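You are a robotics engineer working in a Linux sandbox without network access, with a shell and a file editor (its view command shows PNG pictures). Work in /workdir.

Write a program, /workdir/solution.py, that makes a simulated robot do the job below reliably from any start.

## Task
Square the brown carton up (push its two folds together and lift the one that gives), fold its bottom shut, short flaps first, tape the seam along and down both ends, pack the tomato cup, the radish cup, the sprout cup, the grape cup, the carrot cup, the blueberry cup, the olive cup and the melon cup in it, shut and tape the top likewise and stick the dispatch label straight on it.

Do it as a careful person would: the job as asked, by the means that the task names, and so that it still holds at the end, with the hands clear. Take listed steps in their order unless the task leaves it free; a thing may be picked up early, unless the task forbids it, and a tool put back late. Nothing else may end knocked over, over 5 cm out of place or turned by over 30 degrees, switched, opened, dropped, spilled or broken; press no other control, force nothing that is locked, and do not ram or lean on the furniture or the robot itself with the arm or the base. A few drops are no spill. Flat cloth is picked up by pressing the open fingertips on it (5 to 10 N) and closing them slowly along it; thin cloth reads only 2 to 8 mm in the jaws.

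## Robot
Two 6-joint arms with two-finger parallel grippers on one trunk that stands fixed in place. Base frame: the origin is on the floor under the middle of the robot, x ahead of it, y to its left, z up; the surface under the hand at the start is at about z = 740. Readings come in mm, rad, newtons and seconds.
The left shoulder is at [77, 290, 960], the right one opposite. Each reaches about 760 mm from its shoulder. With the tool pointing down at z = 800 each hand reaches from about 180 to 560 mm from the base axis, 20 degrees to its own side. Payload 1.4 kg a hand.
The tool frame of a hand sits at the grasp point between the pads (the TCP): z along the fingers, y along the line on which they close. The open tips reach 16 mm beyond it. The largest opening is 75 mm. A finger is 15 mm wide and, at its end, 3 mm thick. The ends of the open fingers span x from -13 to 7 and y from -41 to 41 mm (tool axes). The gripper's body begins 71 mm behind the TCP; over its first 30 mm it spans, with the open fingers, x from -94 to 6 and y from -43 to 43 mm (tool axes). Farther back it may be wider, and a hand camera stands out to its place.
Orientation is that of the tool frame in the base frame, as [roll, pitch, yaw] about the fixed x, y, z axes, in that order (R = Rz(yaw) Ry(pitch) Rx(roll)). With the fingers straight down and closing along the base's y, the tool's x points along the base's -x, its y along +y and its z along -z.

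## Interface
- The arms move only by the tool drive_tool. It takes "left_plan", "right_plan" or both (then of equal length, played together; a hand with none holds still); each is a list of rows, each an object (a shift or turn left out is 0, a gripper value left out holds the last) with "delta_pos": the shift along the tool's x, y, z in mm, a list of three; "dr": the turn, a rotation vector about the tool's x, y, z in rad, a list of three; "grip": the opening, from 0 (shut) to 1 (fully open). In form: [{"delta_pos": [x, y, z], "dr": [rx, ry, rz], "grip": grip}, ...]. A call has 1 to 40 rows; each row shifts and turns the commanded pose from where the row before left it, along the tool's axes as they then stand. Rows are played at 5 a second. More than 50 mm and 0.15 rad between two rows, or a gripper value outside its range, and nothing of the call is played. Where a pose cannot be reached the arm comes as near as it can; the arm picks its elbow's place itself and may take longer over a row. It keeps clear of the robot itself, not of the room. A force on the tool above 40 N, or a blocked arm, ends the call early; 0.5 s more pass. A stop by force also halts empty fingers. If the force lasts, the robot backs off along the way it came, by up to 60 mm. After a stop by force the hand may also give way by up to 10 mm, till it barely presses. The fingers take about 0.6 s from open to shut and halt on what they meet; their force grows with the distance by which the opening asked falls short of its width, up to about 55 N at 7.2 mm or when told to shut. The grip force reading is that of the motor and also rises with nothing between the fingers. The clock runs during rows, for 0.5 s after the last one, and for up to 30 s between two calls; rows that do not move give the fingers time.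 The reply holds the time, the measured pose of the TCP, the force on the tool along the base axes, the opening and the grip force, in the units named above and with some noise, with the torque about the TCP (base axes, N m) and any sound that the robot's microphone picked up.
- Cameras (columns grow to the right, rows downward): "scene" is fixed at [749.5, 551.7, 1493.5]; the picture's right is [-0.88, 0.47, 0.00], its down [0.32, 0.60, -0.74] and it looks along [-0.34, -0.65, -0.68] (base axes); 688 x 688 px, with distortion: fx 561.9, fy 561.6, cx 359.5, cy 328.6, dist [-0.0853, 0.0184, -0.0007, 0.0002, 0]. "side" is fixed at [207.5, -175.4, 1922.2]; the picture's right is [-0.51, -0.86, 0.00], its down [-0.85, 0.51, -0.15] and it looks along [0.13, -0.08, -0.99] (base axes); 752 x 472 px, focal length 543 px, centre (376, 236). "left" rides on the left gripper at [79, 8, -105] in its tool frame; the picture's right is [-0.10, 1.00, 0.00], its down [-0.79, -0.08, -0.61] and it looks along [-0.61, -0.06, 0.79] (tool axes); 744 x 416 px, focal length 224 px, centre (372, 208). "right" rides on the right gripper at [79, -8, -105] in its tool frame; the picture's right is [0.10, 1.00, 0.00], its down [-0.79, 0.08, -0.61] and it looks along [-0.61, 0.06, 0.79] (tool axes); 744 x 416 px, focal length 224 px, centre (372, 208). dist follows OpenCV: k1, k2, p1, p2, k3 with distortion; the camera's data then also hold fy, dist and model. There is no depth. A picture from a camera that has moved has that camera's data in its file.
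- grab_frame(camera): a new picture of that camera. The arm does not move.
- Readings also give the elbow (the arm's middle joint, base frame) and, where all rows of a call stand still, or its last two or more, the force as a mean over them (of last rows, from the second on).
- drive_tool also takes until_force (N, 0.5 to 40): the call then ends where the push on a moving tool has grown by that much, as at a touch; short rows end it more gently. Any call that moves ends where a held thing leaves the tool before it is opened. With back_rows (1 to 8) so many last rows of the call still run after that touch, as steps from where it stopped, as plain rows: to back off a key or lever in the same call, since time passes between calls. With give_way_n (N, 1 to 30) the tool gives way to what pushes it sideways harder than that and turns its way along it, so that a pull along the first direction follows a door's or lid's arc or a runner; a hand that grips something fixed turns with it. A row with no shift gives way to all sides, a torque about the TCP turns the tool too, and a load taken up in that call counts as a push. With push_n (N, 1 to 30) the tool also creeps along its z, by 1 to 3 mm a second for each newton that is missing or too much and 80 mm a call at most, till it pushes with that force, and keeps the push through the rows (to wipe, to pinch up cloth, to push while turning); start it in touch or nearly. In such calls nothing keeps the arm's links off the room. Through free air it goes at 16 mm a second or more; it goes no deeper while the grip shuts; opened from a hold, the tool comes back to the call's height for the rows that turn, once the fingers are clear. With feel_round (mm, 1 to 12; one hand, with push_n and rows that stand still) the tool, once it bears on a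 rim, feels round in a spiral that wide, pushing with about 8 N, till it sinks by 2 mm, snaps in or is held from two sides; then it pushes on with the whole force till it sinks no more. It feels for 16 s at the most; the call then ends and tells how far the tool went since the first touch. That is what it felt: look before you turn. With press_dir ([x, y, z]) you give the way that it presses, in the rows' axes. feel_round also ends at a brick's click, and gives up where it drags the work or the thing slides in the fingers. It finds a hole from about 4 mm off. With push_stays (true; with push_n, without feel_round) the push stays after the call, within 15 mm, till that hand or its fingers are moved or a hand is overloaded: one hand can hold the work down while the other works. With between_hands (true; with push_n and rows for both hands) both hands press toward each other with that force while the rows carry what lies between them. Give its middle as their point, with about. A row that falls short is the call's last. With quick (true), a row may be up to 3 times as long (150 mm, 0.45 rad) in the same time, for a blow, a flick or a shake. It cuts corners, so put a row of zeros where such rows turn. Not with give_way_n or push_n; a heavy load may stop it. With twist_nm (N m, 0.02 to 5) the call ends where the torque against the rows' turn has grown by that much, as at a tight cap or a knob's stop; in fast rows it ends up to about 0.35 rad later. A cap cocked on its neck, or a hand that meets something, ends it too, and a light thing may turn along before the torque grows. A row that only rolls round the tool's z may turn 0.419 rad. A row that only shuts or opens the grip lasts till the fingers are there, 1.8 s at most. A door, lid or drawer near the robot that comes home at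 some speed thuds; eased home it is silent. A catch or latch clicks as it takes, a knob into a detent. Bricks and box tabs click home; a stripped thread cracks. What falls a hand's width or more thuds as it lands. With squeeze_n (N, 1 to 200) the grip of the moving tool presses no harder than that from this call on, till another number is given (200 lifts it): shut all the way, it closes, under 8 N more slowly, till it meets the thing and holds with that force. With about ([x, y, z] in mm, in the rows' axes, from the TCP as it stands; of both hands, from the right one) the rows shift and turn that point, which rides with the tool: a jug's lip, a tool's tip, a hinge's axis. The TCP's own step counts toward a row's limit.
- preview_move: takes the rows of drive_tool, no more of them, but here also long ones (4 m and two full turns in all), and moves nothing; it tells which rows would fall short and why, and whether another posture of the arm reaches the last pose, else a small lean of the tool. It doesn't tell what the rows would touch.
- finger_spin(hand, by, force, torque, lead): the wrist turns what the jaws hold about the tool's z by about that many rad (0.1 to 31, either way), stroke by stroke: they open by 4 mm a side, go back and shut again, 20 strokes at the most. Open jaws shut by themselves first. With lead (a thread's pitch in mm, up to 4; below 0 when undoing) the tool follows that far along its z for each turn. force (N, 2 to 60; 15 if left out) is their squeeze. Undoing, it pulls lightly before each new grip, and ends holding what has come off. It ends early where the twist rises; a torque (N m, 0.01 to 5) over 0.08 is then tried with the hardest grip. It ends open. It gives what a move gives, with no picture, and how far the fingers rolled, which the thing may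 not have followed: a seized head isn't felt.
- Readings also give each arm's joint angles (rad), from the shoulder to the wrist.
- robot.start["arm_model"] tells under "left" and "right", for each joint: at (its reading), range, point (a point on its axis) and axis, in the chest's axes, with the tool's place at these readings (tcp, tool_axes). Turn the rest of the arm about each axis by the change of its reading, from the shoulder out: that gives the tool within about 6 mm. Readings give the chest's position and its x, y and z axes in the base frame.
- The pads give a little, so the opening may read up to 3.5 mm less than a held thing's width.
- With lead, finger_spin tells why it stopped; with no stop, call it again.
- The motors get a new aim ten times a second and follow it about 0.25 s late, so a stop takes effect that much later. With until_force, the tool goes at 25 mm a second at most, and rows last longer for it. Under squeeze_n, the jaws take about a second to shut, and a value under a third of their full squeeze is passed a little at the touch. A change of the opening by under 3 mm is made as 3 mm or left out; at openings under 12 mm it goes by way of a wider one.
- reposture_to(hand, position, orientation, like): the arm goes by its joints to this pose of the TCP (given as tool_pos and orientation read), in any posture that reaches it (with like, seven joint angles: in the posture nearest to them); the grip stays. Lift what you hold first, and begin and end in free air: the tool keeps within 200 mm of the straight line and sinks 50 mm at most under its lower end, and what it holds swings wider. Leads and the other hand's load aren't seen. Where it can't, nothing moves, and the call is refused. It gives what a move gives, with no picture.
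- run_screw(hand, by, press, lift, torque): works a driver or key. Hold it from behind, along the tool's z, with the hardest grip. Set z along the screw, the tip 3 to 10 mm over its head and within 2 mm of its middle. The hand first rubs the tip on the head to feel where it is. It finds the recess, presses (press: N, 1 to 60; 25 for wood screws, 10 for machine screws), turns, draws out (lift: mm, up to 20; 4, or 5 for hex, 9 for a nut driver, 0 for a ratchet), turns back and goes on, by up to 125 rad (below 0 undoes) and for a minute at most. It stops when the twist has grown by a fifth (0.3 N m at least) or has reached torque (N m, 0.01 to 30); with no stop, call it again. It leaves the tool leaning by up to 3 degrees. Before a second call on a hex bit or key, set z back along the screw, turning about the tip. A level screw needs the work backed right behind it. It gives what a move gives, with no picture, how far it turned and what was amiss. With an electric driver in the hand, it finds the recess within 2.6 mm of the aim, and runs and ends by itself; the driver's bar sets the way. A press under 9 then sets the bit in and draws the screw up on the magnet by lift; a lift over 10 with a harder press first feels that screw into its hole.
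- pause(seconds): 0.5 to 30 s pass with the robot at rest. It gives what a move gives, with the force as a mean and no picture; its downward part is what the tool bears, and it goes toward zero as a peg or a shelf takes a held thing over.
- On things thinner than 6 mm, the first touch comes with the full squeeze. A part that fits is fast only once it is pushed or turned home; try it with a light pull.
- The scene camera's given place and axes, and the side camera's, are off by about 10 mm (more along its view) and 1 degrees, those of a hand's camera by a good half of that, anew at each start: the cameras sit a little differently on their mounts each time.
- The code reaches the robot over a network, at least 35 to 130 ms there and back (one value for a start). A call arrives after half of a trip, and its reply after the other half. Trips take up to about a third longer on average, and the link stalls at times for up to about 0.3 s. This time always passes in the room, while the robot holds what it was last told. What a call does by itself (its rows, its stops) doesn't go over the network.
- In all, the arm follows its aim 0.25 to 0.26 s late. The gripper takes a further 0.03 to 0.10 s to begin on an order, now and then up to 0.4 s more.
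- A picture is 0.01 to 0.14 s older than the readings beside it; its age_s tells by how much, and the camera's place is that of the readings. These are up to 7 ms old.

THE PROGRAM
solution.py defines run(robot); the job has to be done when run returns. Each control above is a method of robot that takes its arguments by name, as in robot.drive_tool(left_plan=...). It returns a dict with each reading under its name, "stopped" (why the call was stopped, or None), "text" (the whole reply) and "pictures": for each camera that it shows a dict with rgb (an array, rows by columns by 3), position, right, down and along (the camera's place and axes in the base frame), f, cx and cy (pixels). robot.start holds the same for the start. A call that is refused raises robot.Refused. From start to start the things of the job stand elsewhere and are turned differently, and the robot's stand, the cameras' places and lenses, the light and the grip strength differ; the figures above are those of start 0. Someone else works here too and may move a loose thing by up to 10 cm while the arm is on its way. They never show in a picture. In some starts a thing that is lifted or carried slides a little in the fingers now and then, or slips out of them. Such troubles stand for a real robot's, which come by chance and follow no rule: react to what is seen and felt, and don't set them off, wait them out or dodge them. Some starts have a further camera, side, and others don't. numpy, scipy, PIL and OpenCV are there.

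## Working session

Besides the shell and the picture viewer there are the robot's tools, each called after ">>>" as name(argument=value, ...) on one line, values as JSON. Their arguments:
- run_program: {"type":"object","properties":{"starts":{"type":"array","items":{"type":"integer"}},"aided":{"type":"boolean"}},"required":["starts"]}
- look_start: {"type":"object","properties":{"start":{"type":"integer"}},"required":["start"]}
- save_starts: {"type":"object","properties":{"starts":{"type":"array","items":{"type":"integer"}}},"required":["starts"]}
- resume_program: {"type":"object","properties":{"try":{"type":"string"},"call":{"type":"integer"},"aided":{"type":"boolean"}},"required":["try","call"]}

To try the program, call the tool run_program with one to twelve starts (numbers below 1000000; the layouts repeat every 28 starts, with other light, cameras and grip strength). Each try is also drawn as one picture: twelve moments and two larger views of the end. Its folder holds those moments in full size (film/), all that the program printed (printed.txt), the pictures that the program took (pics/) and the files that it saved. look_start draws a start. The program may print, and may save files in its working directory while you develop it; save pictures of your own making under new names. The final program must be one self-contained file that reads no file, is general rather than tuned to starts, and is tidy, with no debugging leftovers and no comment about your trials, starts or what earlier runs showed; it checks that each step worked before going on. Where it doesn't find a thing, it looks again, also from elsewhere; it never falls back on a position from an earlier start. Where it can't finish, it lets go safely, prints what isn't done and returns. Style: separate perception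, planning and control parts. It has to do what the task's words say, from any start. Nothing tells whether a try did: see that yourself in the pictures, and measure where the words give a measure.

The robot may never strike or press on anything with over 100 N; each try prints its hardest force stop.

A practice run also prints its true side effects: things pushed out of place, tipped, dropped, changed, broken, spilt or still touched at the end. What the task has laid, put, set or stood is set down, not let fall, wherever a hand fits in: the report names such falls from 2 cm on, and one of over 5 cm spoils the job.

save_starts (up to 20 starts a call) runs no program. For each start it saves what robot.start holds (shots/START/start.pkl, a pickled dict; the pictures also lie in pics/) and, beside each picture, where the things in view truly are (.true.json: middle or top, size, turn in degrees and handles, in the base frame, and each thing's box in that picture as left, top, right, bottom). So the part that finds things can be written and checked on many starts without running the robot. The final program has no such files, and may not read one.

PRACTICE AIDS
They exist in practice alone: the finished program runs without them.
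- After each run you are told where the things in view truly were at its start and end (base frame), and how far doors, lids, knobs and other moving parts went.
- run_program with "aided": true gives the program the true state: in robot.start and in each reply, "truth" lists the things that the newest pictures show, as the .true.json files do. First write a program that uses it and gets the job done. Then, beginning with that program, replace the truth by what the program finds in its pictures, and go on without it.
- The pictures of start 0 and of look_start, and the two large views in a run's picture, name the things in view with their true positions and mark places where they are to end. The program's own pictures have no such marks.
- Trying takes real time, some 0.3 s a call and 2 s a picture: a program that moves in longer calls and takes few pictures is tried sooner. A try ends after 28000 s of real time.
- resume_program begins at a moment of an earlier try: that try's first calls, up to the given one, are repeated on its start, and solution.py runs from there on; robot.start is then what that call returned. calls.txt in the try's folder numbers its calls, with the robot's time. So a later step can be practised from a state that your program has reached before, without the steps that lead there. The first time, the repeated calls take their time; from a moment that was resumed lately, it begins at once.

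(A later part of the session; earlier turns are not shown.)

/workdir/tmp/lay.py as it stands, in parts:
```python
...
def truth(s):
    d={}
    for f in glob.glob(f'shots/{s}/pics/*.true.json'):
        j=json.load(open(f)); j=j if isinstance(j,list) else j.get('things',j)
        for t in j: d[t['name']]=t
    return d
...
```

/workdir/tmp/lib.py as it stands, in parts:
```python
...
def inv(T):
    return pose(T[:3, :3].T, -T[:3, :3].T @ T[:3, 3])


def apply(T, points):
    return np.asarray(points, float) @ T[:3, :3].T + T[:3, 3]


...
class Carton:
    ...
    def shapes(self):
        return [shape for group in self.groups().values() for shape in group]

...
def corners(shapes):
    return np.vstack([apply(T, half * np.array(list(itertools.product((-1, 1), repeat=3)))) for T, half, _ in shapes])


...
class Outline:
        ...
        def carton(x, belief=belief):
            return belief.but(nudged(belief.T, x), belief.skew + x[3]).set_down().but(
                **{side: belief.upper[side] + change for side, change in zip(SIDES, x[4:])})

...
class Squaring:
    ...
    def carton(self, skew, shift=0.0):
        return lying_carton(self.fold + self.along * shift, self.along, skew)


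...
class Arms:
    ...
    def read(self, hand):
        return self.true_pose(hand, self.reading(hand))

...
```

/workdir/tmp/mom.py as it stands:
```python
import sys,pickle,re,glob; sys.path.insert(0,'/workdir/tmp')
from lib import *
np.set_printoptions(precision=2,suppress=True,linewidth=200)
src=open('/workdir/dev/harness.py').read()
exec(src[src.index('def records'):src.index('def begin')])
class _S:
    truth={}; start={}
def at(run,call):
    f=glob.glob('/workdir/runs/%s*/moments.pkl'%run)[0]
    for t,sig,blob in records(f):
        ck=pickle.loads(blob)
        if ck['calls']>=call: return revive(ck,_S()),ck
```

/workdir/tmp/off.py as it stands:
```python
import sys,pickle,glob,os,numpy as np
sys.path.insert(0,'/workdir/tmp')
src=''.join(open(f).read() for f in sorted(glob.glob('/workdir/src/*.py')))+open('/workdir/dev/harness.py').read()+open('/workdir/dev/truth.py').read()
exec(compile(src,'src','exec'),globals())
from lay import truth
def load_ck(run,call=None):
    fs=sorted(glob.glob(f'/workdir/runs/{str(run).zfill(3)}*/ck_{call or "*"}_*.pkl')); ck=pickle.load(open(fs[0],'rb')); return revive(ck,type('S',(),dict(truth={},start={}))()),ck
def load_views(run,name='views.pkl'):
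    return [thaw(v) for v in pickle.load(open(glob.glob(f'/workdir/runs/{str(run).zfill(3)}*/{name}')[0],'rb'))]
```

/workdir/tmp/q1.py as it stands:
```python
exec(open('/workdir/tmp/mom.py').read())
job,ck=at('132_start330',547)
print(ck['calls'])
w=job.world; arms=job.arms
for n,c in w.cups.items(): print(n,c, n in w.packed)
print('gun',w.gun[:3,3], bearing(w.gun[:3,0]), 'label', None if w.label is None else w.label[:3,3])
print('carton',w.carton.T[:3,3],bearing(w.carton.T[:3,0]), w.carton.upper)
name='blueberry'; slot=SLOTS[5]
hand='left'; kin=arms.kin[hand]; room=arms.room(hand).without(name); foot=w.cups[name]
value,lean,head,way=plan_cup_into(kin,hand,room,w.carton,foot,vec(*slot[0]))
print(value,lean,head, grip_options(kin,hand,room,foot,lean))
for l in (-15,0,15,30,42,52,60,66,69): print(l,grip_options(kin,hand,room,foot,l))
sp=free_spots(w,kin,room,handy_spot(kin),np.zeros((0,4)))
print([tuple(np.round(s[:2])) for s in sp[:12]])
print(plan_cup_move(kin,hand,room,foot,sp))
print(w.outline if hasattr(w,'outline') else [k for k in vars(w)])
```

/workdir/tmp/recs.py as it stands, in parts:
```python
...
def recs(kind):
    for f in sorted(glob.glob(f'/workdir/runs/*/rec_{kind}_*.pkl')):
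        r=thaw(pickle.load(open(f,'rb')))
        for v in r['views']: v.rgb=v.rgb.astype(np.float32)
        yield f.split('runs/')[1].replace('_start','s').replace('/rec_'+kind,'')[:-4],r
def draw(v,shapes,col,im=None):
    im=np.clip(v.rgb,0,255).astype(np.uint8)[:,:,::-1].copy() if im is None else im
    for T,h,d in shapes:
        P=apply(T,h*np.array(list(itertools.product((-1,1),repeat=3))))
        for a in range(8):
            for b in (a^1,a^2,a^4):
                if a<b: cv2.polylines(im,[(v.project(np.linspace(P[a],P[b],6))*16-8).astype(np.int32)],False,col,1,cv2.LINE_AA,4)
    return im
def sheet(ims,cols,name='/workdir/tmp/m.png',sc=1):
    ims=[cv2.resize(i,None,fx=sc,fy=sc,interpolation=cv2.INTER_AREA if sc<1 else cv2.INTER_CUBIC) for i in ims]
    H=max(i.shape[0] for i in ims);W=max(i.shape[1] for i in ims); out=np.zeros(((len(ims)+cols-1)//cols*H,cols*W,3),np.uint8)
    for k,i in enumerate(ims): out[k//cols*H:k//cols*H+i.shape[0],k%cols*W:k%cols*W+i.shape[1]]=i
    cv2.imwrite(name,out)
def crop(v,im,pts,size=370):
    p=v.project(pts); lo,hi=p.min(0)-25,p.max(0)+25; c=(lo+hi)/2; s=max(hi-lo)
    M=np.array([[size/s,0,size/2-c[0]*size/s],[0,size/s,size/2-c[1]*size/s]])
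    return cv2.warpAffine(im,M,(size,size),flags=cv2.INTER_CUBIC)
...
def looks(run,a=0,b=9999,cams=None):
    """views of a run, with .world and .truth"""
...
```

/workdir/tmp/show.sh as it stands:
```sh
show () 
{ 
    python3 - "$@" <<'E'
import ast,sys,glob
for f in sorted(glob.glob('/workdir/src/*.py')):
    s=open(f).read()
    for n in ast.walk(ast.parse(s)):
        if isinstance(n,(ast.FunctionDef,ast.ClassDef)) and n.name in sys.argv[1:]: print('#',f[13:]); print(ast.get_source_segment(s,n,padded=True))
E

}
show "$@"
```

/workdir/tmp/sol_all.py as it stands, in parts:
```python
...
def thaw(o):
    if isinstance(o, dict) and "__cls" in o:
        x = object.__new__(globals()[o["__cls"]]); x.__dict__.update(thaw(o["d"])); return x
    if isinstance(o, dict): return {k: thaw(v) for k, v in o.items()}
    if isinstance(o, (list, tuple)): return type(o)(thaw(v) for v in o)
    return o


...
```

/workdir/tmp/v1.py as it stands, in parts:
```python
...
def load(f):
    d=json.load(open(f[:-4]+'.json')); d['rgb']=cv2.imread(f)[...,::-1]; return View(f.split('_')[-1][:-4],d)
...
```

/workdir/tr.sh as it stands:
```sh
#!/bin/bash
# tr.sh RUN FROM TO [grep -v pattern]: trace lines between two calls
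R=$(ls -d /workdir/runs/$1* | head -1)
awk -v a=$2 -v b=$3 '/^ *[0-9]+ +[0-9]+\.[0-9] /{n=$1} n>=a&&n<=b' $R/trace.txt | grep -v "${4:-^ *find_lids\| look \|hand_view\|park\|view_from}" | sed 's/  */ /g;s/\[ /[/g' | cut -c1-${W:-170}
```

```bash
cd /workdir && sed -i "s/at('132_start330',547)/at('132_start330',560)/" tmp/q1.py && python3 tmp/q1.py | head -14; cat > tmp/q2.py <<'EOF'
exec(open('/workdir/tmp/recs.py').read())
EOF
cat tmp/recs.py; ls runs/132_start330/pics | tail -5
```

```text
560
blueberry [493.97 287.5  740.  ] False
melon [524.46 441.8  740.  ] False
olive [411.57 362.42 740.  ] False
tomato [466.89 113.61 751.28] True
radish [358.67 129.66 751.28] True
sprout [450.66 -70.38 751.28] True
grape [343.11 -59.6  751.28] True
carrot [408.83  60.05 751.28] True
gun [ 338.53 -510.01  769.  ] 39.96144767325746 label [ 586.8 -496.7  815. ]
carton [403.78  29.31 793.28] -95.297250110975 {'left': np.float64(0.9034380034858941), 'right': np.float64(2.5470951876146857), 'near': np.float64(1.1685630798119537), 'far': np.float64(2.941095070276465)}
1.5261126465473436 3.625 -1.6660676786299502 (0.0, -1.6660676786299502)
-15 (0.09, -91.66606767862994)
0 (0.06, -61.66606767862995)
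exec(open('/workdir/tmp/off.py').read())
def recs(kind):
    for f in sorted(glob.glob(f'/workdir/runs/*/rec_{kind}_*.pkl')):
        r=thaw(pickle.load(open(f,'rb')))
        for v in r['views']: v.rgb=v.rgb.astype(np.float32)
        yield f.split('runs/')[1].replace('_start','s').replace('/rec_'+kind,'')[:-4],r
def draw(v,shapes,col,im=None):
    im=np.clip(v.rgb,0,255).astype(np.uint8)[:,:,::-1].copy() if im is None else im
    for T,h,d in shapes:
        P=apply(T,h*np.array(list(itertools.product((-1,1),repeat=3))))
        for a in range(8):
            for b in (a^1,a^2,a^4):
                if a<b: cv2.polylines(im,[(v.project(np.linspace(P[a],P[b],6))*16-8).astype(np.int32)],False,col,1,cv2.LINE_AA,4)
    return im
def sheet(ims,cols,name='/workdir/tmp/m.png',sc=1):
    ims=[cv2.resize(i,None,fx=sc,fy=sc,interpolation=cv2.INTER_AREA if sc<1 else cv2.INTER_CUBIC) for i in ims]
    H=max(i.shape[0] for i in ims);W=max(i.shape[1] for i in ims); out=np.zeros(((len(ims)+cols-1)//cols*H,cols*W,3),np.uint8)
    for k,i in enumerate(ims): out[k//cols*H:k//cols*H+i.shape[0],k%cols*W:k%cols*W+i.shape[1]]=i
    cv2.imwrite(name,out)
def crop(v,im,pts,size=370):
    p=v.project(pts); lo,hi=p.min(0)-25,p.max(0)+25; c=(lo+hi)/2; s=max(hi-lo)
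    M=np.array([[size/s,0,size/2-c[0]*size/s],[0,size/s,size/2-c[1]*size/s]])
    return cv2.warpAffine(im,M,(size,size),flags=cv2.INTER_CUBIC)
from PIL import Image
def looks(run,a=0,b=9999,cams=None):
    """views of a run, with .world and .truth"""
    R=glob.glob(f'/workdir/runs/{str(run).zfill(3)}*')[0]; rs=[]; out=[]
    with open(R+'/looks.pkl','rb') as f:
        while True:
            try: rs.append(pickle.load(f))
            except EOFError: break
    pics=sorted(glob.glob(R+'/pics/*.png'),key=lambda p:int(os.path.basename(p).split('_')[0]))[-len(rs):]
    for r,p in zip(rs,pics):
        if not a<=r['view']['call']<=b or (cams and r['view']['camera'] not in cams): continue
        r=thaw(r); v=object.__new__(View); v.__dict__.update(r['view']); v.world=r['world']; assert v.camera in p,(p,v.camera)
        v.rgb=np.asarray(Image.open(p).convert('RGB'),np.float32); v.rgb*=200/max(float(np.percentile(v.rgb[::4,::4],98)),5.0); out.append(v)
    return out
View.tint=TABLE_HUES; View.doubt=2.0; View.robot=np.zeros((0,4))
631_left.png
633_left.json
633_left.png
635_left.json
635_left.png
```

```bash
cd /workdir && cat > tmp/q2.py <<'EOF'
exec(open('/workdir/tmp/recs.py').read())
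vs=looks('132_start330',500,553,['left'])
ims=[]
for v in vs[-4:]:
    print(v.call)
    im=draw(v,[],(0,255,0))
    ims.append(crop(v,im,corners(v.world.carton.shapes()[:5]),420))
sheet(ims,4)
EOF
python3 tmp/q2.py; W=150 ./tr.sh 132_start330 530 547; grep -n -i "carrot" runs/132_start330/trace.txt | tail
```

```text
531
535
548
552
532 1083.5 hover:2553 L[372 243 869] e[-1 -1 1] a1 F[-5 0 0] o74.9 
533 1084.5 hover:2554 L[371 243 836] e[-1 -1 0] a1 F[0 1 2] o74.9 
534 1085.2 hover:2555 L[373 244 835] e[0 -1 -1] a1 F[-3 0 -1] o74.9 
536 1086.5 lift_cup:2560 L[372 243 797] e[-1 -3 -2] a0 F[0 0 2] o74.9 
537 1089.0 lift_cup:2561 L[372 242 797] e[-1 -3 -2] a1 F[1 0 0] o53.1 
538 1090.4 lift_cup:2568 L[372 242 875] e[0 -2 -4] a1 F[4 0 -3] o53.1 
539 1096.4 lower_into_car:2636 L[394 83 997] e[1 -1 1] a1 F[-2 3 -1] o53.1 
540 1098.6 reach_into_car:2629 L[405 83 887] e[-1 0 1] a1 F[-6 5 -2] o53.1 
541 1099.3 reach_into_car:2630 L[407 82 886] e[0 -1 1] a1 F[-4 5 -1] o53.1 
542 1101.5 reach_into_car:2632 L[412 81 808] e[1 -4 1] a1 F[1 -2 1] o53.1 
543 1102.2 let_go:2205 L[411 81 807] e[1 -4 0] a1 F[-2 2 1] o53.1 
544 1103.2 let_go:2206 L[412 81 807] e[1 -4 0] a1 F[-1 1 1] o61.1 
545 1104.3 lower_into_car:2641 L[412 82 841] e[2 -3 -4] a1 F[5 -4 -2] o61.1 
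546 1105.7 lower_into_car:2642 L[407 80 884] e[1 -3 -2] a1 F[1 0 0] o41.9 
```

View /workdir/tmp/m.png

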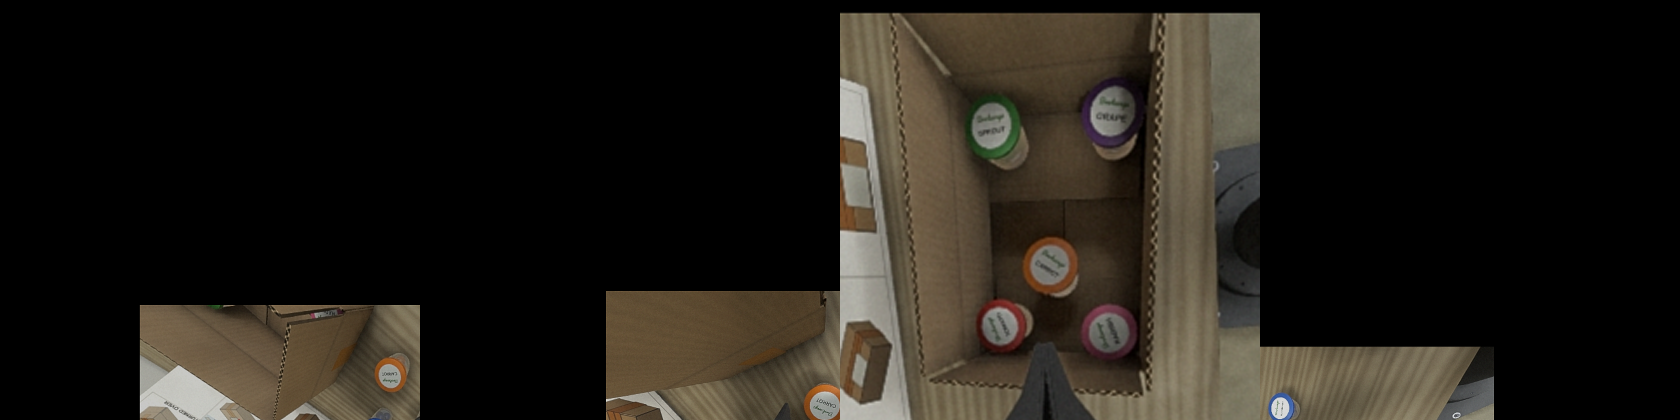

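```bash
cd /workdir && cat > tmp/q2.py <<'EOF'
exec(open('/workdir/tmp/recs.py').read())
R='/workdir/runs/132_start330'
rs=[]
with open(R+'/looks.pkl','rb') as f:
    while True:
        try: rs.append(pickle.load(f))
        except EOFError: break
print(rs[-1].keys())
vs=looks('132_start330',546,551)
ims=[]
for v in vs:
    im=draw(v,[],(0,255,0))
    ims.append(crop(v,im,np.array([[408,60,760],[350,20,800],[460,130,800]]),420))
sheet(ims,4)
EOF
python3 tmp/q2.py; grep -n "HALF_LENGTH,\|^FLAP\|CUP_RADIUS,\|BOARD =" src/35_things.py | head; ls runs/132_start330/pics | sed -n '/^58[0-9]/p' | head; cat dev/truth.py | head -60
```

```text
dict_keys(['view', 'world'])
5:CUP_RADIUS, CUP_HEIGHT, CUP_TAPER = 27.0, 60.0, 6.0
7:HALF_LENGTH, HALF_WIDTH, HALF_HEIGHT, BOARD, FLAP = 125.0, 85.0, 48.0, 4.0, 86.0
56:        out, middle, half = {"left": (-across, -X * HALF_LENGTH, HALF_WIDTH), "right": (across, X * HALF_LENGTH, HALF_WIDTH),


# ------------------------------------------------------------- dev: logging against the truth
DEV = {}
def log(*a): print("     ", *a, file=DEV["spy"].log, flush=True)
_look = Arms.look
def look_with_truth(self, camera):
    v = _look(self, camera)
    if v:
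        v.truth, v.call = dict(self.robot.fresh), self.robot.calls
        if not self.robot.dry:
            meta = {k: x for k, x in v.__dict__.items() if k != "rgb"}
            with open("looks.pkl", "ab") as f: pickle.dump(pickle_free(dict(view=meta, world=self.world)), f)
    return v
Arms.look = look_with_truth


def seen(views):
    out = {}
    for v in views: out.update(getattr(v, "truth", {}))
    return out


def true_carton(t, belief):
    """The carton that fits the truth best; `belief` tells which way up it is."""
    best = None
    for over, rnd in ((0, 0), (1, 0), (0, 1), (1, 1)):
        sides = dict(left="right" if rnd else "left", right="left" if rnd else "right", near="back" if over != rnd else "front", far="front" if over != rnd else "back")
        ends = ("top", "bottom") if over else ("bottom", "top")
        c0 = belief.but()
        for s, n in sides.items():
            for d, e in zip((c0.upper, c0.lower), ends):
                k = t.get("brown carton %s %s flap" % (n, e))
                if k: d[s] = k["now"]
        def model(x): return c0.but(pose(rot(np.radians(x[3:6])) @ c0.T[:3, :3], c0.T[:3, 3] + x[:3]), c0.skew + x[6])
        def res(x):
            c = model(x); out = [x * 0.02]
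            for s, n in sides.items():
                k = t.get("brown carton" if n == "front" else "brown carton %s wall" % n)
                if k:
                    out.append(c.wall(s)[0][:3, 3] - k["centre"])
                    if n == "front": out.append([wrap(bearing(c.T[:3, 0]) - k["yaw"] + 180 * rnd) * 2])
                    else:
                        a = 180 - k["now"] if n == "back" else k["now"]; out.append([((180 - a if over else a) - c.skew) * 2])
                for up, e in zip((True, False), ends):
                    k = t.get("brown carton %s %s flap" % (n, e))
                    if k: out.append(apply(c.flap(s, upper=up), Z * FLAP / 2) - k["centre"])
            return np.concatenate(out)
        r = least_squares(res, np.zeros(7), loss="soft_l1", f_scale=3)
        value = r.cost + norm(r.x[3:6]) / 2
        if best is None or value < best[0]: best = value, model(r.x)
    return best[1]


def show(c):
    R = c.T[:3, :3]
    return "at %s yaw %.0f pitch %.0f roll %.0f skew %.0f up %s low %s" % (c.T[:3, 3].round(), bearing(R[:, 0]), math.degrees(math.atan2(R[2, 1], R[2, 2])), math.degrees(math.asin(R[2, 0])), c.skew, [round(c.upper[s]) for s in SIDES], [round(c.lower[s]) for s in SIDES])


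def peek(job, tag="", cams=("scene", "side")):
```

View /workdir/tmp/m.png

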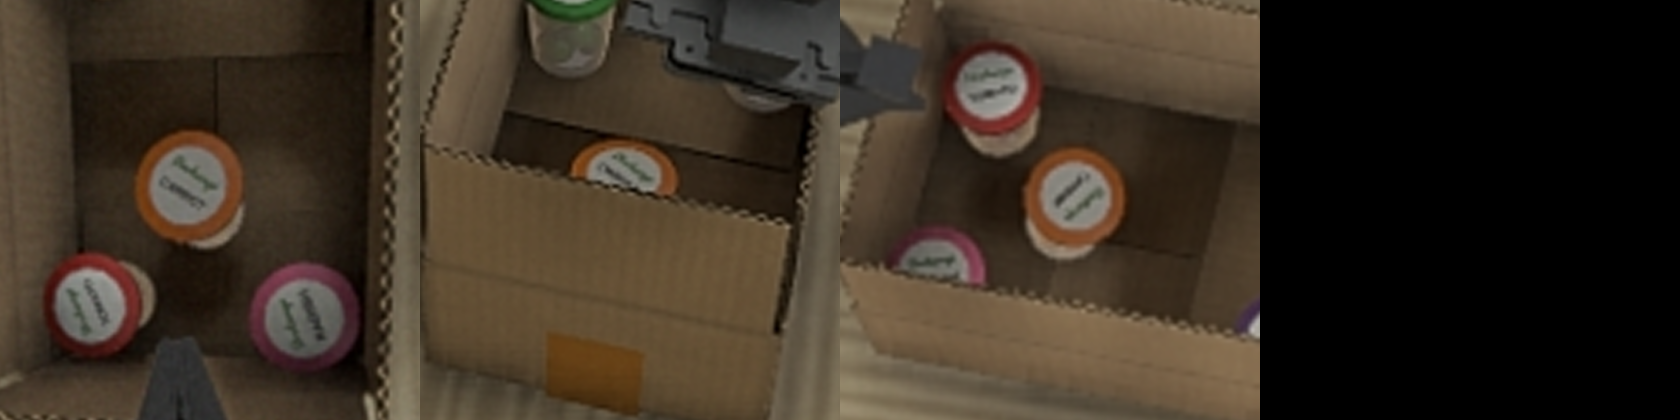

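```bash
cd /workdir && cat > tmp/q2.py <<'EOF'
exec(open('/workdir/tmp/recs.py').read())
vs=looks('132_start330',520,553)
for v in vs:
    t=v.truth.get('carrot cup')
    print(v.call,v.camera,t and {k:(np.round(x,1) if not isinstance(x,str) else x) for k,x in t.items() if k not in('box','name')}, v.world.cups['carrot'].round(1))
# all runs: error of slot 5 and 8 placements
for run in sorted(glob.glob('/workdir/runs/132_*')+glob.glob('/workdir/runs/126_*')):
    rs=[]
    with open(run+'/looks.pkl','rb') as f:
        while True:
            try: rs.append(pickle.load(f))
            except EOFError: break
    out={}
    for r in rs:
        r=thaw(r); w=r['world']
        if w.packed and r['view']['camera']=='left':
            n=w.packed[-1]; t=r['view']['truth'].get(n+' cup')
            if t and n not in out:
                out[n]=apply(inv(w.carton.T),np.array(t['centre']))[:2].round()
    print(run[-12:],' '.join('%s %s'%(n[:3],out[n].astype(int)) for n in out))
EOF
python3 tmp/q2.py
```

```text
521 left {'centre': array([571., 315., 770.]), 'size': array([54., 54., 60.]), 'yaw': np.float64(-84.0), 'tilt': np.int64(0), 'foot_top_z': array([740., 800.])} [570.3 318.9 740. ]
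531 left {'centre': array([374., 248., 770.]), 'size': array([54., 54., 60.]), 'yaw': np.float64(-51.0), 'tilt': np.int64(0), 'foot_top_z': array([740., 800.])} [375. 250. 740.]
535 left {'centre': array([374., 248., 770.]), 'size': array([54., 54., 60.]), 'yaw': np.float64(-51.0), 'tilt': np.int64(0), 'foot_top_z': array([740., 800.])} [374.3 248.9 740. ]
548 left {'centre': array([410.,  64., 777.]), 'size': array([54., 54., 60.]), 'yaw': np.float64(142.0), 'tilt': np.int64(10), 'foot_top_z': array([741., 813.])} [408.7  79.6 751.3]
549 scene {'centre': array([410.,  64., 777.]), 'size': array([54., 54., 60.]), 'yaw': np.float64(142.0), 'tilt': np.int64(10), 'foot_top_z': array([741., 813.])} [408.7  79.6 751.3]
550 side {'centre': array([410.,  64., 777.]), 'size': array([54., 54., 60.]), 'yaw': np.float64(142.0), 'tilt': np.int64(10), 'foot_top_z': array([741., 813.])} [408.7  79.6 751.3]
552 left {'centre': array([410.,  64., 777.]), 'size': array([54., 54., 60.]), 'yaw': np.float64(142.0), 'tilt': np.int64(10), 'foot_top_z': array([741., 813.])} [408.8  60.  751.3]
126_start310 tom [-91  60] rad [-98 -55] spr [96 57] gra [ 95 -56] car [-53   5] blu [ 3 58] oli [  1 -56] mel [37  1]
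126_start312 tom [-91  54] rad [-101  -55] spr [96 57] gra [ 97 -53] car [-50   1] blu [ 1 58] oli [  2 -52] mel [51  1]
126_start313 tom [-93  61] rad [-97 -52] spr [93 59] gra [ 94 -57] car [-46  -1] blu [ 6 58] oli [  5 -55] mel [47 -2]
126_start314 tom [-88  58] rad [-101  -52] spr [99 55] gra [ 95 -58] car [-51   1] blu [ 1 56] oli [  3 -55] mel [48 -4]
126_start315 tom [-89  58] rad [-95 -54] spr [100  55] gra [ 96 -59] car [-45  -1] blu [ 5 54] oli [  1 -54] mel [46 -1]
126_start316 tom [-94  62] rad [-100  -52] spr [93 56] gra [ 97 -57] car [-50   1] blu [ 6 57] oli [  4 -52] mel [52  1]
126_start317 
126_start318 
126_start319 tom [-93  56] rad [-100  -54] spr [95 58] gra [ 93 -56] car [-53  -1] blu [ 3 57] oli [  0 -49] mel [45 -1]
126_start320 tom [-88  57] rad [-97 -57] spr [94 57] gra [ 92 -58] car [-50   2] blu [-1 58] oli [  0 -51] mel [44 -3]
126_start321 tom [-91  57] rad [-97 -55] spr [95 57] gra [ 95 -56] car [-48  -1] blu [ 5 57] oli [  7 -57] mel [47  0]
126_start322 tom [-89  58] rad [-100  -54] spr [93 56] gra [ 91 -58] car [-51   2] blu [ 1 55] oli [  3 -51] mel [46  2]
132_start323 tom [-92  58] rad [-98 -56] spr [97 57] gra [ 96 -55] car [-53  -1] blu [ 0 56] oli [  2 -52] mel [49 -6]
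132_start324 tom [-91  61] rad [-100  -53] spr [98 59] gra [ 97 -55] car [-49  -1] blu [ 3 57] oli [  0 -50] mel [50  1]
132_start325 tom [-91  57] rad [-98 -56] spr [98 58] gra [ 99 -55] car [-53   3] blu [ 1 56] oli [  4 -52] mel [46  2]
132_start326 tom [-89  64] rad [-94 -56] spr [97 58] gra [ 94 -57] car [-49  -1] blu [ 0 55] oli [  3 -54] mel [51 -1]
132_start327 tom [-94  59] rad [-98 -54] spr [98 54] gra [ 95 -57] car [-48   0] blu [ 0 56] oli [  2 -53] mel [46 -1]
132_start328 tom [-93  60] rad [-99 -52] spr [96 56] gra [ 95 -57] car [-51   0] blu [ 4 56] oli [  4 -53] mel [48 -1]
132_start329 tom [-90  59] rad [-99 -51] spr [97 57] gra [ 93 -55] car [-51   2] blu [ 3 57] oli [  2 -55] mel [52  4]
132_start330 tom [-89  58] rad [-97 -54] spr [96 59] gra [ 97 -55] car [-35   3]
132_start331 tom [-90  59] rad [-98 -55] spr [99 58] gra [ 97 -55] car [-50   2] blu [ 6 57] oli [  1 -56] mel [50 -1]
132_start332 tom [-94  59] rad [-94 -55] spr [95 57] gra [ 95 -56] car [-47   0] blu [ 1 57] oli [  0 -53] mel [46  1]
132_start333 tom [-91  60] rad [-103  -55] spr [95 60] gra [ 96 -52] car [-48   3] blu [-1 59] oli [  4 -54] mel [46  5]
132_start334 tom [-92  58] rad [-97 -55] spr [98 58] gra [ 96 -57] car [-50   1] blu [ 5 56] oli [  6 -55] mel [46  2]
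```

```bash
cd /workdir && cat src/74_carton_work.py
```

```text
# ================================================= control: shaping the carton

class Folding:
    """Squares the carton up, turns it, and folds its flaps."""

    def __init__(self, arms, eyes):
        self.arms, self.eyes, self.world = arms, eyes, arms.world

    def squeeze(self, plan, stations, step):
        """Takes both tips through the stations, pushing toward each other."""
        for *tips, force, downward in stations:
            pushes = plan.along * force - Z * downward, -plan.along * force
            self.arms.both([[self.arms.kin[hand].loaded(T, push, apply(T, TIP)) for hand, T, push in zip(HANDS, tips, pushes)]], step=step)

    def come_beside_folds(self, plan):
        arms, before = self.arms, self.world.carton
        for hand, T in zip(HANDS, plan.beside_folds(90)):
            arms.travel(hand, T, grip=0)
        if self.eyes.fit([*map(arms.look, HANDS), *self.eyes.fixed_views()]) and gap(before.T, self.world.carton.T)[0] > 10:
            raise Trouble("the carton has been moved")
        arms.both([plan.beside_folds(22)])
        for hand, T in zip(HANDS, plan.beside_folds(22)):
            arms.settle(hand, T)
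        arms.both([[shifted(arms.aim[hand], -Z * 22) for hand in HANDS]], step=10)

    def fetch(self, stages):
        self.come_beside_folds(stages[0])
        for stage in stages:
            self.squeeze(stage, [stage.pinch()], 6)
        self.arms.both([stages[-1].beside_folds(height) for height in (3, 25, 90)], step=12)
        self.world.carton = stages[-1].carton(2)

    def pop(self, plan):
        arms = self.arms

        def span():
            return gap(*map(arms.read, HANDS))[0]

        self.come_beside_folds(plan)
        self.squeeze(plan, [plan.pinch()], 5)
        flat_span = span()
        for force in (28, 31, 33):
            self.squeeze(plan, plan.pop(force), 5)
            self.squeeze(plan, [plan.rise(30, 12)], 12)
            if span() < flat_span - 9.5:
                break
        else:
            self.squeeze(plan, [plan.pinch()], 8)
            raise Trouble("the carton's fold does not give")
        self.squeeze(plan, [plan.rise(*key) for key in ((45, 10), (60, 9), (75, 8), (90, 7), (105, 6))], 12)
        self.squeeze(plan, [plan.rise(skew, 0) for skew in (80, 55, 30)], 14)
        off = shifted(arms.aim["right"], plan.along * 40)
        arms.move("right", off, shifted(off, plan.along * 10 + Z * 50))
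        self.world.carton = plan.carton(42, plan.slide)

    def bend_past_square(self, plan):
        """With the left tip as a stop, raises the right wall; then presses the tube over from above."""
        arms, kin, along = self.arms, self.arms.kin["right"], plan.along
        start = self.world.carton.skew

        def lean_on(touch, ahead, downward):
            T, place = touch
            arms.move("right", kin.loaded(T, -along * ahead - Z * downward, place), step=10)

        arms.travel("left", plan.tip(-25, 60, 40), grip=0)
        arms.move("left", plan.tip(-12, 14, 40), step=15)
        arms.settle("left", plan.tip(-12, 14, 40))
        arms.move("left", shifted(arms.aim["left"], along * 10 - Z * 2))
        arms.travel("right", shifted(plan.finger_on_wall(start, 170, 50)[0], along * 40 + Z * 30), grip=FULL_OPENING)
        arms.move("right", plan.finger_on_wall(start, 145, 50)[0], step=15)
        for skew, radius in ((55, 130), (70, 135), (85, 140), (101, 140)):
            lean_on(plan.finger_on_wall(max(skew, start), radius, 48), 3, 0)
        lean_on(plan.cradle(101), 2, 7)
        arms.move("left", plan.tip(-30, 20, 40), plan.tip(-60, 90, 40), plan.tip(-190, 200, 20))
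        for skew, force in ((113, 7), (126, 5), (135, 3)):
            lean_on(plan.cradle(skew), 1.5, force)
        arms.pause(8)
        last = plan.cradle(85)[0]
        arms.move("right", *[plan.cradle(skew)[0] for skew in (125, 110, 95)],
                  *[shifted(last, (Z + along) * off) for off in (30, 70)], step=15)
        self.world.carton = plan.carton(86)

    def stand_up(self, goal):
        """Takes the lying carton by its uppermost flap and stands it at the goal."""
        arms, carton = self.arms, self.world.carton
        plans = {hand: plan_stand_up(arms.kin[hand], hand, carton, self.room_round_carton(), goal) for hand in HANDS}
        hand = min(HANDS, key=lambda hand: plans[hand][0])
        poses = plans[hand][1]
        arms.park(OTHER[hand])
        arms.travel(hand, backed(poses[0], 60), grip=55)
        arms.move(hand, poses[0], step=12)
        arms.grip(hand, 0, 2, squeeze_n=200)
        if not 1.2 < arms.opening(hand) < 6:
            raise Trouble("the carton's flap is not in the fingers")
        arms.load[hand] = FLAP_LOAD
        arms.move(hand, *poses[1:], step=15, swing=0.08)
        arms.let_go(hand, 50)
        self.world.carton = carton.but(goal).set_down()
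        arms.move(hand, backed(poses[-1], 55), step=15)

    def room_round_carton(self):
        return Room(self.world.groups()).without(*self.world.carton.groups())

    def come_to(self, touches):
        for hand, touch in zip(HANDS, touches):
            self.arms.travel(hand, touch.off(25), grip=0)
        self.arms.both([[touch.off(8) for touch in touches]], step=12)

    def come_off(self, touches):
        self.arms.both([[touch.off(distance) for touch in touches] for distance in (3, 25)], step=10)

    def lay_down(self, goal, force):
        """Takes the standing carton between both hands' shut tips, and lays it on its far wall."""
        arms, carton = self.arms, self.world.carton
        stations = plan_lay_down(arms.kin, carton, self.room_round_carton(), goal)
        pressed = [[touch.pressing(arms.kin[hand], force) for hand, touch in zip(HANDS, touches)] for touches in stations]
        self.come_to(stations[0])
        arms.both(pressed[:1], step=4)
        arms.both(pressed[1:], step=6)
        self.come_off(stations[-1])
        self.world.carton = carton.but(goal).set_down().turned_over()

    def steer(self, goal):
        """Pushes the standing carton over the table, toward the goal."""
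        carton = self.world.carton
        goal, spots = next_shove(carton, goal)
        stations = plan_steering(self.arms.kin, carton, self.room_round_carton(), goal, spots)
        self.come_to(stations[0])
        self.press_through(stations, 1.2, 3)
        self.come_off(stations[-1])
        self.world.carton = carton.but(goal).set_down()

    def slide(self, goal):
        """Draws the open carton over the table by its short flaps."""
        arms, carton = self.arms, self.world.carton
        moved = carton.but(goal).set_down()
        first, last = ([short_flap_grip(c, hand) for hand in HANDS] for c in (carton, moved))
        for hand, T in zip(HANDS, first):
            arms.travel(hand, shifted(T, Z * 65), grip=45)
        arms.both([first], step=15)
        arms.both([first] * 2, grips=dict.fromkeys(HANDS, 0), squeeze_n=200)
        if not all(1.2 < arms.opening(hand) < 6 for hand in HANDS):
            raise Trouble("the carton's flaps are not in the fingers")
        arms.both([last], step=10)
        arms.both([last] * 2, grips=dict.fromkeys(HANDS, 40))
        self.world.carton = moved
        arms.both([[shifted(T, Z * 65) for T in last]])

    def press_through(self, stations, force, within, jammed=24):
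        """Leads both hands through their touches, each pushing as hard as it takes to keep up. The carton counts as
        jammed if they lag by so many mm at the first push."""
        arms, forces = self.arms, dict.fromkeys(HANDS, force)
        for k, touches in enumerate(stations):
            for _ in range(4):
                arms.both([[touch.pressing(arms.kin[hand], forces[hand] * (1 if k else 0.5)) for hand, touch in zip(HANDS, touches)]],
                          step=8, swing=0.08, grips={hand: touch.opening for hand, touch in zip(HANDS, touches)})
                lags = [0.0]
                for hand, touch in zip(HANDS, touches if k else []):
                    point = apply(inv(touch.T), touch.place)
                    lags.append((touch.place - apply(arms.read(hand), point)) @ touch.push)
                    give = (apply(touch.pressing(arms.kin[hand], 1), point) - touch.place) @ touch.push
                    forces[hand] = float(np.clip(forces[hand] + 0.7 * lags[-1] / (give + 0.4), 0.4 * force, 10))
                if max(lags) < within:
                    break
            if max(lags) > (jammed if k == 1 else 24):
                arms.both([[arms.read(hand) for hand in HANDS]], step=8)
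                raise Trouble("the carton does not give way")

    def hook_short_flaps(self, last):
        arms, carton = self.arms, self.world.carton
        for hand in HANDS:
            arms.travel(hand, hook(carton, hand, 0, 30, 70).T, grip=56)
        self.press_through([[hook(carton, hand, angle) for hand in HANDS] for angle in (*range(0, last, 15), last)], 5, 5, 6.5)

    def spread_long_flaps(self):
        """Long flaps that lean inward by a few degrees bar the way of the short ones."""
        carton = self.world.carton
        stations = plan_spreading(self.arms.kin, carton, self.room_round_carton())
        self.come_to(stations[0])
        self.press_through(stations, 5, 4)
        self.arms.pause(4)
        self.come_off(stations[0])
        self.arms.both([[shifted(touch.off(25), Z * 60) for touch in stations[0]]])
        self.world.carton = carton.but(near=-6, far=-6)

    def crease_short_flaps(self, angle):
        """Bends both short flaps in, and holds them till they have taken the bend."""
        arms, carton, rest = self.arms, self.world.carton, 0.6 * angle
        self.hook_short_flaps(angle)
        arms.pause(12)
        arms.both([[hook(carton, hand, a).T for hand in HANDS] for a in np.linspace(angle, rest, 5)[1:]], step=15)
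        arms.both([[shifted(hook(carton, hand, rest).T, Z * up - carton.T[:3, 0] * SIDE[hand] * out) for hand in HANDS]
                   for up, out in ((30, 10), (90, 70))])
        self.world.carton = carton.but(left=rest, right=rest, skew=90)

    def lock_short_flaps(self):
        """Short flaps that have sprung up would jam the long ones. So the hands hold them down, and bend the far
        flap over them."""
        arms, carton = self.arms, self.world.carton

        def lean_on(short, far, downward, inward, slack=0.0):
            touches = [straddle(carton, hand, short, far, slack) for hand in HANDS]
            aims = [arms.kin[hand].loaded(tip.pressing(arms.kin[hand], downward), edge.push * inward, edge.place)
                    for hand, (tip, edge) in zip(HANDS, touches)]
            arms.both([aims], step=6, swing=0.05, grips=dict.fromkeys(HANDS, touches[0][0].opening))

        bent = float(np.clip(carton.upper["far"], 0, 40))
        start = [straddle(carton, hand, 52, bent, 30)[0].T for hand in HANDS]
        for hand, T in zip(HANDS, start):
            arms.travel(hand, backed(T, 75), grip=FULL_OPENING)
        arms.both([start], step=12)
        for short, force in ((75, 3), (98, 9)):
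            lean_on(short, bent, force, 0, 30)
        for far in (2, 10, 18, 26, 34, 42, 48):
            lean_on(98, max(far, bent), 9, min(3.2, 1 + far / 15))
        self.world.carton = carton.but(left=90, right=90, far=46)

    def crease_far_flap(self):
        """The right hand takes the far flap over from both, and creases it."""
        arms, carton, kin = self.arms, self.world.carton, self.arms.kin["right"]

        def leave(hand, far):
            touch = straddle(carton, hand, 88, far, 14)[0]
            arms.move(hand, touch.T, step=8, grip=touch.opening)
            arms.move(hand, backed(touch.T, 100), step=14)

        leave("right", 46)
        first = far_hook(carton, 46)
        arms.travel("right", shifted(first.T, Z * 45), grip=first.opening)
        arms.move("right", first.off(10), step=12)
        arms.settle("right", first.off(10))
        for angle, force in ((46, 5), (52, 9), (54, 9)):
            arms.move("right", far_hook(carton, angle).pressing(kin, force), step=6)
        leave("left", 46)
        for angle, force in ((60, 9), (75, 9), (88, 10)):
            arms.move("right", far_hook(carton, angle).pressing(kin, force), step=8)
        arms.pause(6)
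        arms.move("right", *[far_hook(carton, angle).T for angle in (80, 65, 50)], shifted(far_hook(carton, 50).T, Z * 60), step=12)
        self.world.carton = carton.but(far=50)

    def hold_long_flaps(self):
        arms, carton = self.arms, self.world.carton
        angle, slope, force = LONG_FLAP_KEYS["far"][-1]
        arms.move("left", shifted(flat_press(carton, "far", angle, slope).pressing(arms.kin["left"], force), -Z * 10), step=5, swing=0.05)
        self.world.carton = carton.but(near=90, far=90)

    def hold_again(self):
        angle, slope, _ = LONG_FLAP_KEYS["far"][-1]
        self.arms.travel("left", flat_press(self.world.carton, "far", angle, slope, 40).T, grip=34)
        self.hold_long_flaps()

    def press_long_flap(self, side):
        arms, carton, keys = self.arms, self.world.carton, LONG_FLAP_KEYS[side]
        arms.travel("left", flat_press(carton, side, 0, keys[0][1], 30).T, grip=34)
        for angle, slope, force in keys:
            touch = flat_press(carton, side, angle, slope, 8 if angle < 40 else 0)
            arms.move("left", touch.pressing(arms.kin["left"], force), step=8, swing=0.08)

    def shut_long_flaps(self):
        """Creases the near flap, folds the far one, and stays with the left hand on both."""
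        arms, carton = self.arms, self.world.carton
        self.press_long_flap("near")
        arms.pause(6)
        arms.move("left", *[flat_press(carton, "near", *key).T for key in ((78, -4), (60, 0), (50, 3, 15), (50, 3, 70))], step=12)
        self.world.carton = carton.but(near=50)
        self.press_long_flap("far")
        self.hold_long_flaps()
```

```bash
cd /workdir && W=170 ./tr.sh 132_start330 118 139; echo; W=170 ./tr.sh 132_start333 183 203; cat dev/x8.py; cat dev/x15.py
```

```text
118 249.7 bend_past_squa:2807 L[395 84 814] e[1 0 2] a0 F[1 0 1] o0.0 
119 251.1 bend_past_squa:2808 L[396 73 767] e[1 2 1] a0 F[-1 1 2] o0.0 
120 251.8 bend_past_squa:2809 L[394 70 766] e[0 1 1] a0 F[0 1 2] o0.0 
121 252.6 bend_past_squa:2810 L[395 61 764] e[0 1 1] a0 F[-4 1 2] o0.0 
122 256.4 bend_past_squa:2811 R[412 -378 891] e[1 0 3] a1 F[-4 4 0] o74.9 
123 257.9 bend_past_squa:2812 R[415 -330 843] e[7 -14 -3] a5 F[3 -10 2] o74.9 
124 260.1 lean_on:2805 R[428 -296 872] e[26 -41 -16] a16 F[0 -24 11] o74.9 
125 261.4 lean_on:2805 R[433 -269 898] e[31 -42 -10] a17 F[-3 -27 21] o74.9 
126 262.8 lean_on:2805 R[430 -196 943] e[30 -3 23] a11 F[2 -3 18] o73.9 
127 264.1 lean_on:2805 R[401 -147 936] e[3 8 18] a5 F[2 1 7] o74.6 
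128 265.4 lean_on:2805 R[394 -147 903] e[2 10 14] a4 F[-3 -1 9] o74.6 
129 268.5 bend_past_squa:2816 L[387 245 953] e[1 1 -2] a1 F[-2 -1 -2] o0.0 
130 269.7 lean_on:2805 R[405 -126 898] e[15 2 16] a5 F[-3 -8 20] o74.6 
131 271.1 lean_on:2805 R[410 -97 890] e[19 -1 19] a6 F[-4 -10 28] o74.6 
132 272.1 lean_on:2805 R[414 -96 894] e[21 -21 36] a6 F[-5 -3 16] o74.6 stopped in row 3 (right hand): the force on the tool passed its limit at 49 N (t
136 281.7 anchor right
 fit_carton 0.36 at [397. -209. 827.] yaw -87 pitch 90 roll 0 skew 77 up [1, 0, -1, 1] low [0, 0, 0, 0]
 true at [394. -238. 827.] yaw -85 pitch 89 roll 0 skew 95 up [1, 0, -1, 0] low [0, 0, 0, 0]
 fit_carton 0.64 at [397. -238. 830.] yaw -86 pitch 90 roll 0 skew 95 up [1, 0, -1, 0] low [0, 0, 0, 0]
 true at [394. -238. 827.] yaw -85 pitch 89 roll 0 skew 95 up [1, 0, -1, 0] low [0, 0, 0, 0]
 ===== stand_up

183 353.5 bend_past_squa:2807 L[413 86 811] e[-1 1 -1] a1 F[-2 0 2] o0.0 
184 354.9 bend_past_squa:2808 L[414 73 767] e[0 1 1] a0 F[1 0 1] o0.0 
185 355.6 bend_past_squa:2810 L[413 64 766] e[0 2 2] a0 F[-4 2 1] o0.0 
186 359.9 bend_past_squa:2811 R[406 -378 891] e[0 -1 5] a1 F[-4 4 0] o74.3 
187 361.4 bend_past_squa:2812 R[409 -323 843] e[3 -8 -2] a2 F[2 -8 0] o74.5 
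188 363.6 lean_on:2805 R[423 -288 873] e[19 -34 -15] a13 F[-1 -21 11] o75.1 
189 365.0 lean_on:2805 R[429 -263 899] e[25 -37 -9] a14 F[-5 -24 19] o74.9 
190 366.4 lean_on:2805 R[428 -196 941] e[24 -4 21] a9 F[1 -4 18] o73.4 
191 367.8 lean_on:2805 R[418 -145 945] e[13 8 27] a8 F[4 0 12] o73.4 
192 369.1 lean_on:2805 R[404 -146 902] e[6 9 13] a5 F[1 3 4] o74.0 
193 372.3 bend_past_squa:2816 L[414 245 954] e[-1 0 -1] a0 F[7 1 1] o0.0 
194 373.5 lean_on:2805 R[410 -127 895] e[12 -1 13] a4 F[-3 -8 17] o74.0 
195 374.9 lean_on:2805 R[420 -96 887] e[18 -2 17] a6 F[-4 -9 24] o74.2 
196 376.1 lean_on:2805 R[430 -89 892] e[25 -15 33] a8 F[3 1 8] o74.2 stopped in row 3 (right hand): the force on the tool passed its limit at 40 N (t
200 386.0 anchor right
 fit_carton 0.72 at [439. -138. 829.] yaw -84 pitch 90 roll 0 skew 94 up [1, -1, 0, -1] low [0, 0, 0, 0]
 true at [438. -139. 827.] yaw -84 pitch 89 roll 0 skew 94 up [0, 0, 0, 0] low [0, 0, 0, 0]
 fit_carton 0.73 at [439. -139. 829.] yaw -85 pitch 90 roll 0 skew 94 up [1, -1, 1, -1] low [0, 0, 0, 0]
 true at [438. -139. 827.] yaw -84 pitch 89 roll 0 skew 94 up [0, 0, 1, 0] low [0, 0, 0, 0]
 ===== stand_up


def run(robot):
    steps(robot)


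def run(robot):
    spy, job, last = started(robot)
    if last == "turn_over":
        job.shove(job.folding.slide, shifted(job.site, X * 20) @ pose(turn(Z, 2)), 20, 6)
    peek(job)
    if spy.dry: job.folding.spread_long_flaps()
    job.crease_short_flaps(*((100, 50) if last == "turn_over" else (148, 82)))
    peek(job)
```

```bash
cd /workdir && for r in runs/126_* runs/132_*; do echo -n "${r:5} "; grep -m1 -B7 "lean_on" $r/trace.txt | head -1 >/dev/null; grep "lean_on" $r/trace.txt | head -8 | sed -E 's/.*F\[([^]]*)\].*/[\1]/' | tr '\n' ' '; echo; done; W=170 ./tr.sh 132_start330 100 118 | grep -v "^1[0-9][0-9] "; W=170 ./tr.sh 132_start333 170 183 | grep -v "^1[0-9][0-9] "; bash tmp/show.sh Squaring
```

```text
126_start310 [ 3 -4  0] [ 6 -4 -2] [ 4 -3  0] [ 2 -3 -1] [ 2 -2  5] [-4 -1  1] [-4 -2  0] [-5 -6  8] 
126_start312 [ 1 -2 -1] [ 5 -4 -2] [ 5 -3 -2] [ 6 -4  0] [ 0 -2  4] [-3 -1  1] [-4 -2  2] [-6 -8 15] 
126_start313 [ 3 -4  0] [ 2 -2 -3] [ 4 -3 -1] [ 4 -5  0] [-3 -4  6] [-3 -1  2] [-5 -2  0] [-4 -8 12] 
126_start314 [ 5 -4 -1] [ 4 -3 -1] [ 6 -3  0] [ 5 -3  0] [ 4 -2  4] [1 0 4] [ 2 -1  1] [-4 -6  9] 
126_start315 [ 5 -3 -1] [-1 -1 -3] [ 5 -3  0] [ 6 -3 -1] [-1 -1  3] [-3  0  2] [-6 -2  0] [-6 -5  8] 
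126_start316 [ 5 -6 -2] [ 4 -4 -2] [ 0 -1 -3] [ 6 -5 -1] [-3 -1  4] [-1 -1  4] [-5 -3  0] [-5 -7 11] 
126_start317 [ 1 -3 -2] [ 3 -3  0] [ 3 -3 -1] [ 0 -3  0] [-1 -2  4] [-4  0  2] [-5 -4  1] [-4 -6  6] 
126_start318 [ 4 -5 -1] [ 4 -5 -2] [ 4 -2  0] [ 3 -3  0] [-5 -2  5] [-3  0  2] [-6 -3  0] [-6 -5  7] 
126_start319 [ 4 -4 -1] [ 3 -3 -3] [ 2 -2 -1] [ 0 -2  0] [-3 -3  3] [3 0 3] [-4 -2  1] [-7 -7 10] 
126_start320 [ 2 -3 -3] [ 4 -3  0] [ 5 -3  0] [ 4 -3  0] [ 0 -2  4] [-1 -1  2] [-2 -3  1] [-2 -5  7] 
126_start321 [ 2 -4 -1] [ 4 -4 -1] [ 4 -3 -1] [ 4 -2  0] [-3 -1  4] [-4  0  3] [-2 -1  2] [-5 -5 10] 
126_start322 [ 4 -4 -1] [ 5 -4  0] [ 5 -4 -1] [ 4 -2  0] [ 5 -2  4] [-3 -1  3] [-5 -2  2] [-2 -4  9] 
132_start323 [ 3 -3 -1] [ 5 -2 -1] [ 4 -3 -1] [ 2 -2  0] [ 3 -2  8] [-4  0  3] [-4 -2  1] [ 1 -5 11] 
132_start324 [ 5 -6 -2] [ 2 -1  1] [ 4 -3 -1] [ 4 -3 -1] [ 0 -2  4] [-3 -2  1] [-7 -2  1] [-4 -5  6] 
132_start325 [ 4 -4 -1] [ 3 -3 -1] [ 4 -3 -1] [ 5 -4  0] [ 2 -2  3] [-1  0  3] [-5 -3  1] [-4 -7  8] 
132_start326 [ 7 -5 -1] [ 5 -3 -1] [ 4 -4 -1] [-5  0 -1] [ 3 -2  5] [-1  0  3] [-3 -1  1] [-4 -4  8] 
132_start327 [ 4 -4 -1] [ 5 -3 -2] [ 3 -3 -1] [ 5 -3  0] [-4 -1  4] [-5 -1  1] [-5 -2  1] [-4 -5  8] 
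132_start328 [-2  0 -1] [ 4 -4 -1] [ 4 -4 -1] [-4  1  0] [ 2 -2  4] [2 0 2] [-3 -2  1] [-6 -8 10] 
132_start329 [ 4 -4 -1] [ 5 -4 -1] [ 5 -2 -1] [ 3 -2  1] [-3 -2  3] [-3  0  1] [-4 -2  2] [-6 -6 11] 
132_start330 [  0 -24  11] [ -3 -27  21] [ 2 -3 18] [2 1 7] [-3 -1  9] [-3 -8 20] [ -4 -10  28] [-5 -3 16] 
132_start331 [ 4 -5 -1] [-2  0 -2] [ 3 -2 -3] [ 5 -3 -1] [-3 -2  4] [2 0 4] [5 0 1] [-6 -6 11] 
132_start332 [ 5 -4 -1] [ 5 -3 -2] [ 5 -3 -1] [ 5 -3 -1] [ 5 -2  5] [2 0 1] [-6 -2  2] [-5 -6  8] 
132_start333 [ -1 -21  11] [ -5 -24  19] [ 1 -4 18] [ 4  0 12] [1 3 4] [-3 -8 17] [-4 -9 24] [3 1 8] 
132_start334 [ 4 -4 -1] [ 4 -3 -1] [ 4 -3  0] [ 4 -2 -1] [-2 -1  3] [-4  0  2] [-4 -1  1] [-4 -4  6] 
 fit_carton 0.94 at [409. -151. 785.] yaw -87 pitch 90 roll 0 skew 28 up [0, 1, 1, -1] low [0, 0, 0, 0]
 true at [408. -151. 784.] yaw -87 pitch 90 roll -0 skew 28 up [0, 0, 1, 0] low [0, 0, 0, 0]
 fit_carton 0.97 at [416. -150. 784.] yaw -90 pitch 90 roll 0 skew 28 up [-1, 2, 0, -2] low [0, 0, 0, 0]
 true at [418. -149. 784.] yaw -90 pitch 90 roll -0 skew 28 up [-1, 0, 0, 0] low [0, 0, 0, 0]
# 54_carton_moves.py
class Squaring:
    """The hands' poses, and their pushes, that open the flat carton into a tube and bend it past square."""

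    def __init__(self, carton, site, lean=0.0):
        self.lean = lean
        self.along, self.toward = unit(flat(carton.T[:3, 0])), unit(flat(carton.T[:3, 2]))
        self.fold = flat(carton.T[:3, 3]) + Z * TABLE - self.along * (HALF_LENGTH + HALF_WIDTH * cosd(carton.skew))
        self.slide = float(np.clip((site[:3, 3] - self.fold) @ self.along - HALF_LENGTH, 0, 170))

    def tip(self, distance, height, tilt):
        """Shut fingers with their end at a distance from the left fold; they tilt to point toward the right, and
        lean away from the robot."""
        R = turn(self.along, self.lean) @ axes_zx(self.along * sind(tilt) - Z * cosd(tilt), self.toward)
        return tool_at(self.fold + self.along * distance + Z * (height + abs(self.lean) / 15) + self.toward * self.lean, R, TIP)

    def beside_folds(self, height):
        return self.tip(-13, height, 5), self.tip(435, height, -5)

    def pinch(self):
        """Both tips, the force between them, and the force that keeps the left one on the table."""
        return self.tip(-1, 0, 8), self.tip(421, 2, -8), 5, 3

    def pop(self, force):
        """The same, while the right fold is pushed in and lifted."""
        return [(self.tip(3, 0, 8), self.tip(415, height, -8), push, 6) for height, push in ((7, 15), (14, force), (45, force))]

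    def rise(self, skew, force):
        """The same, with the right wall pushed up to this angle."""
        shift = self.slide * np.interp(skew, [30, 45, 90], [0, 0.12, 1]) if force else self.slide
        radius, pressing = 170 if skew < 35 and force else 158, skew < 50 and force > 0
        tilt = np.interp(skew, [30, 45, 60, 75, 90, 105], [8, 10, 20, 25, 35, 40]) if force else 40
        return (self.tip(shift, 1 if pressing else 12, tilt),
                self.tip(shift + 250 + radius * cosd(skew), radius * sind(skew), -15 if force else -12 - skew / 4), force, 6 * pressing)

    def finger_on_wall(self, skew, radius, tilt):
        """The open right hand with its lower finger's end on the right wall, and that point."""
        place = self.fold + self.along * (250 + radius * cosd(skew)) + Z * radius * sind(skew)
        R = axes_zx(-self.along * sind(tilt) - Z * cosd(tilt), self.toward) @ turn(Y, -20)
        return tool_at(place, R, TIP - Y * FULL_OPENING / 2 * np.sign(R[2, 1])), place

    def cradle(self, skew):
        """The open right hand astride the upper right edge."""
        tilt = min(45.0, (180 - skew) * 0.45)
        return self.finger_on_wall(skew, 170 - FULL_OPENING * sind(tilt) / sind(skew), tilt)

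    def carton(self, skew, shift=0.0):
        return lying_carton(self.fold + self.along * shift, self.along, skew)
```

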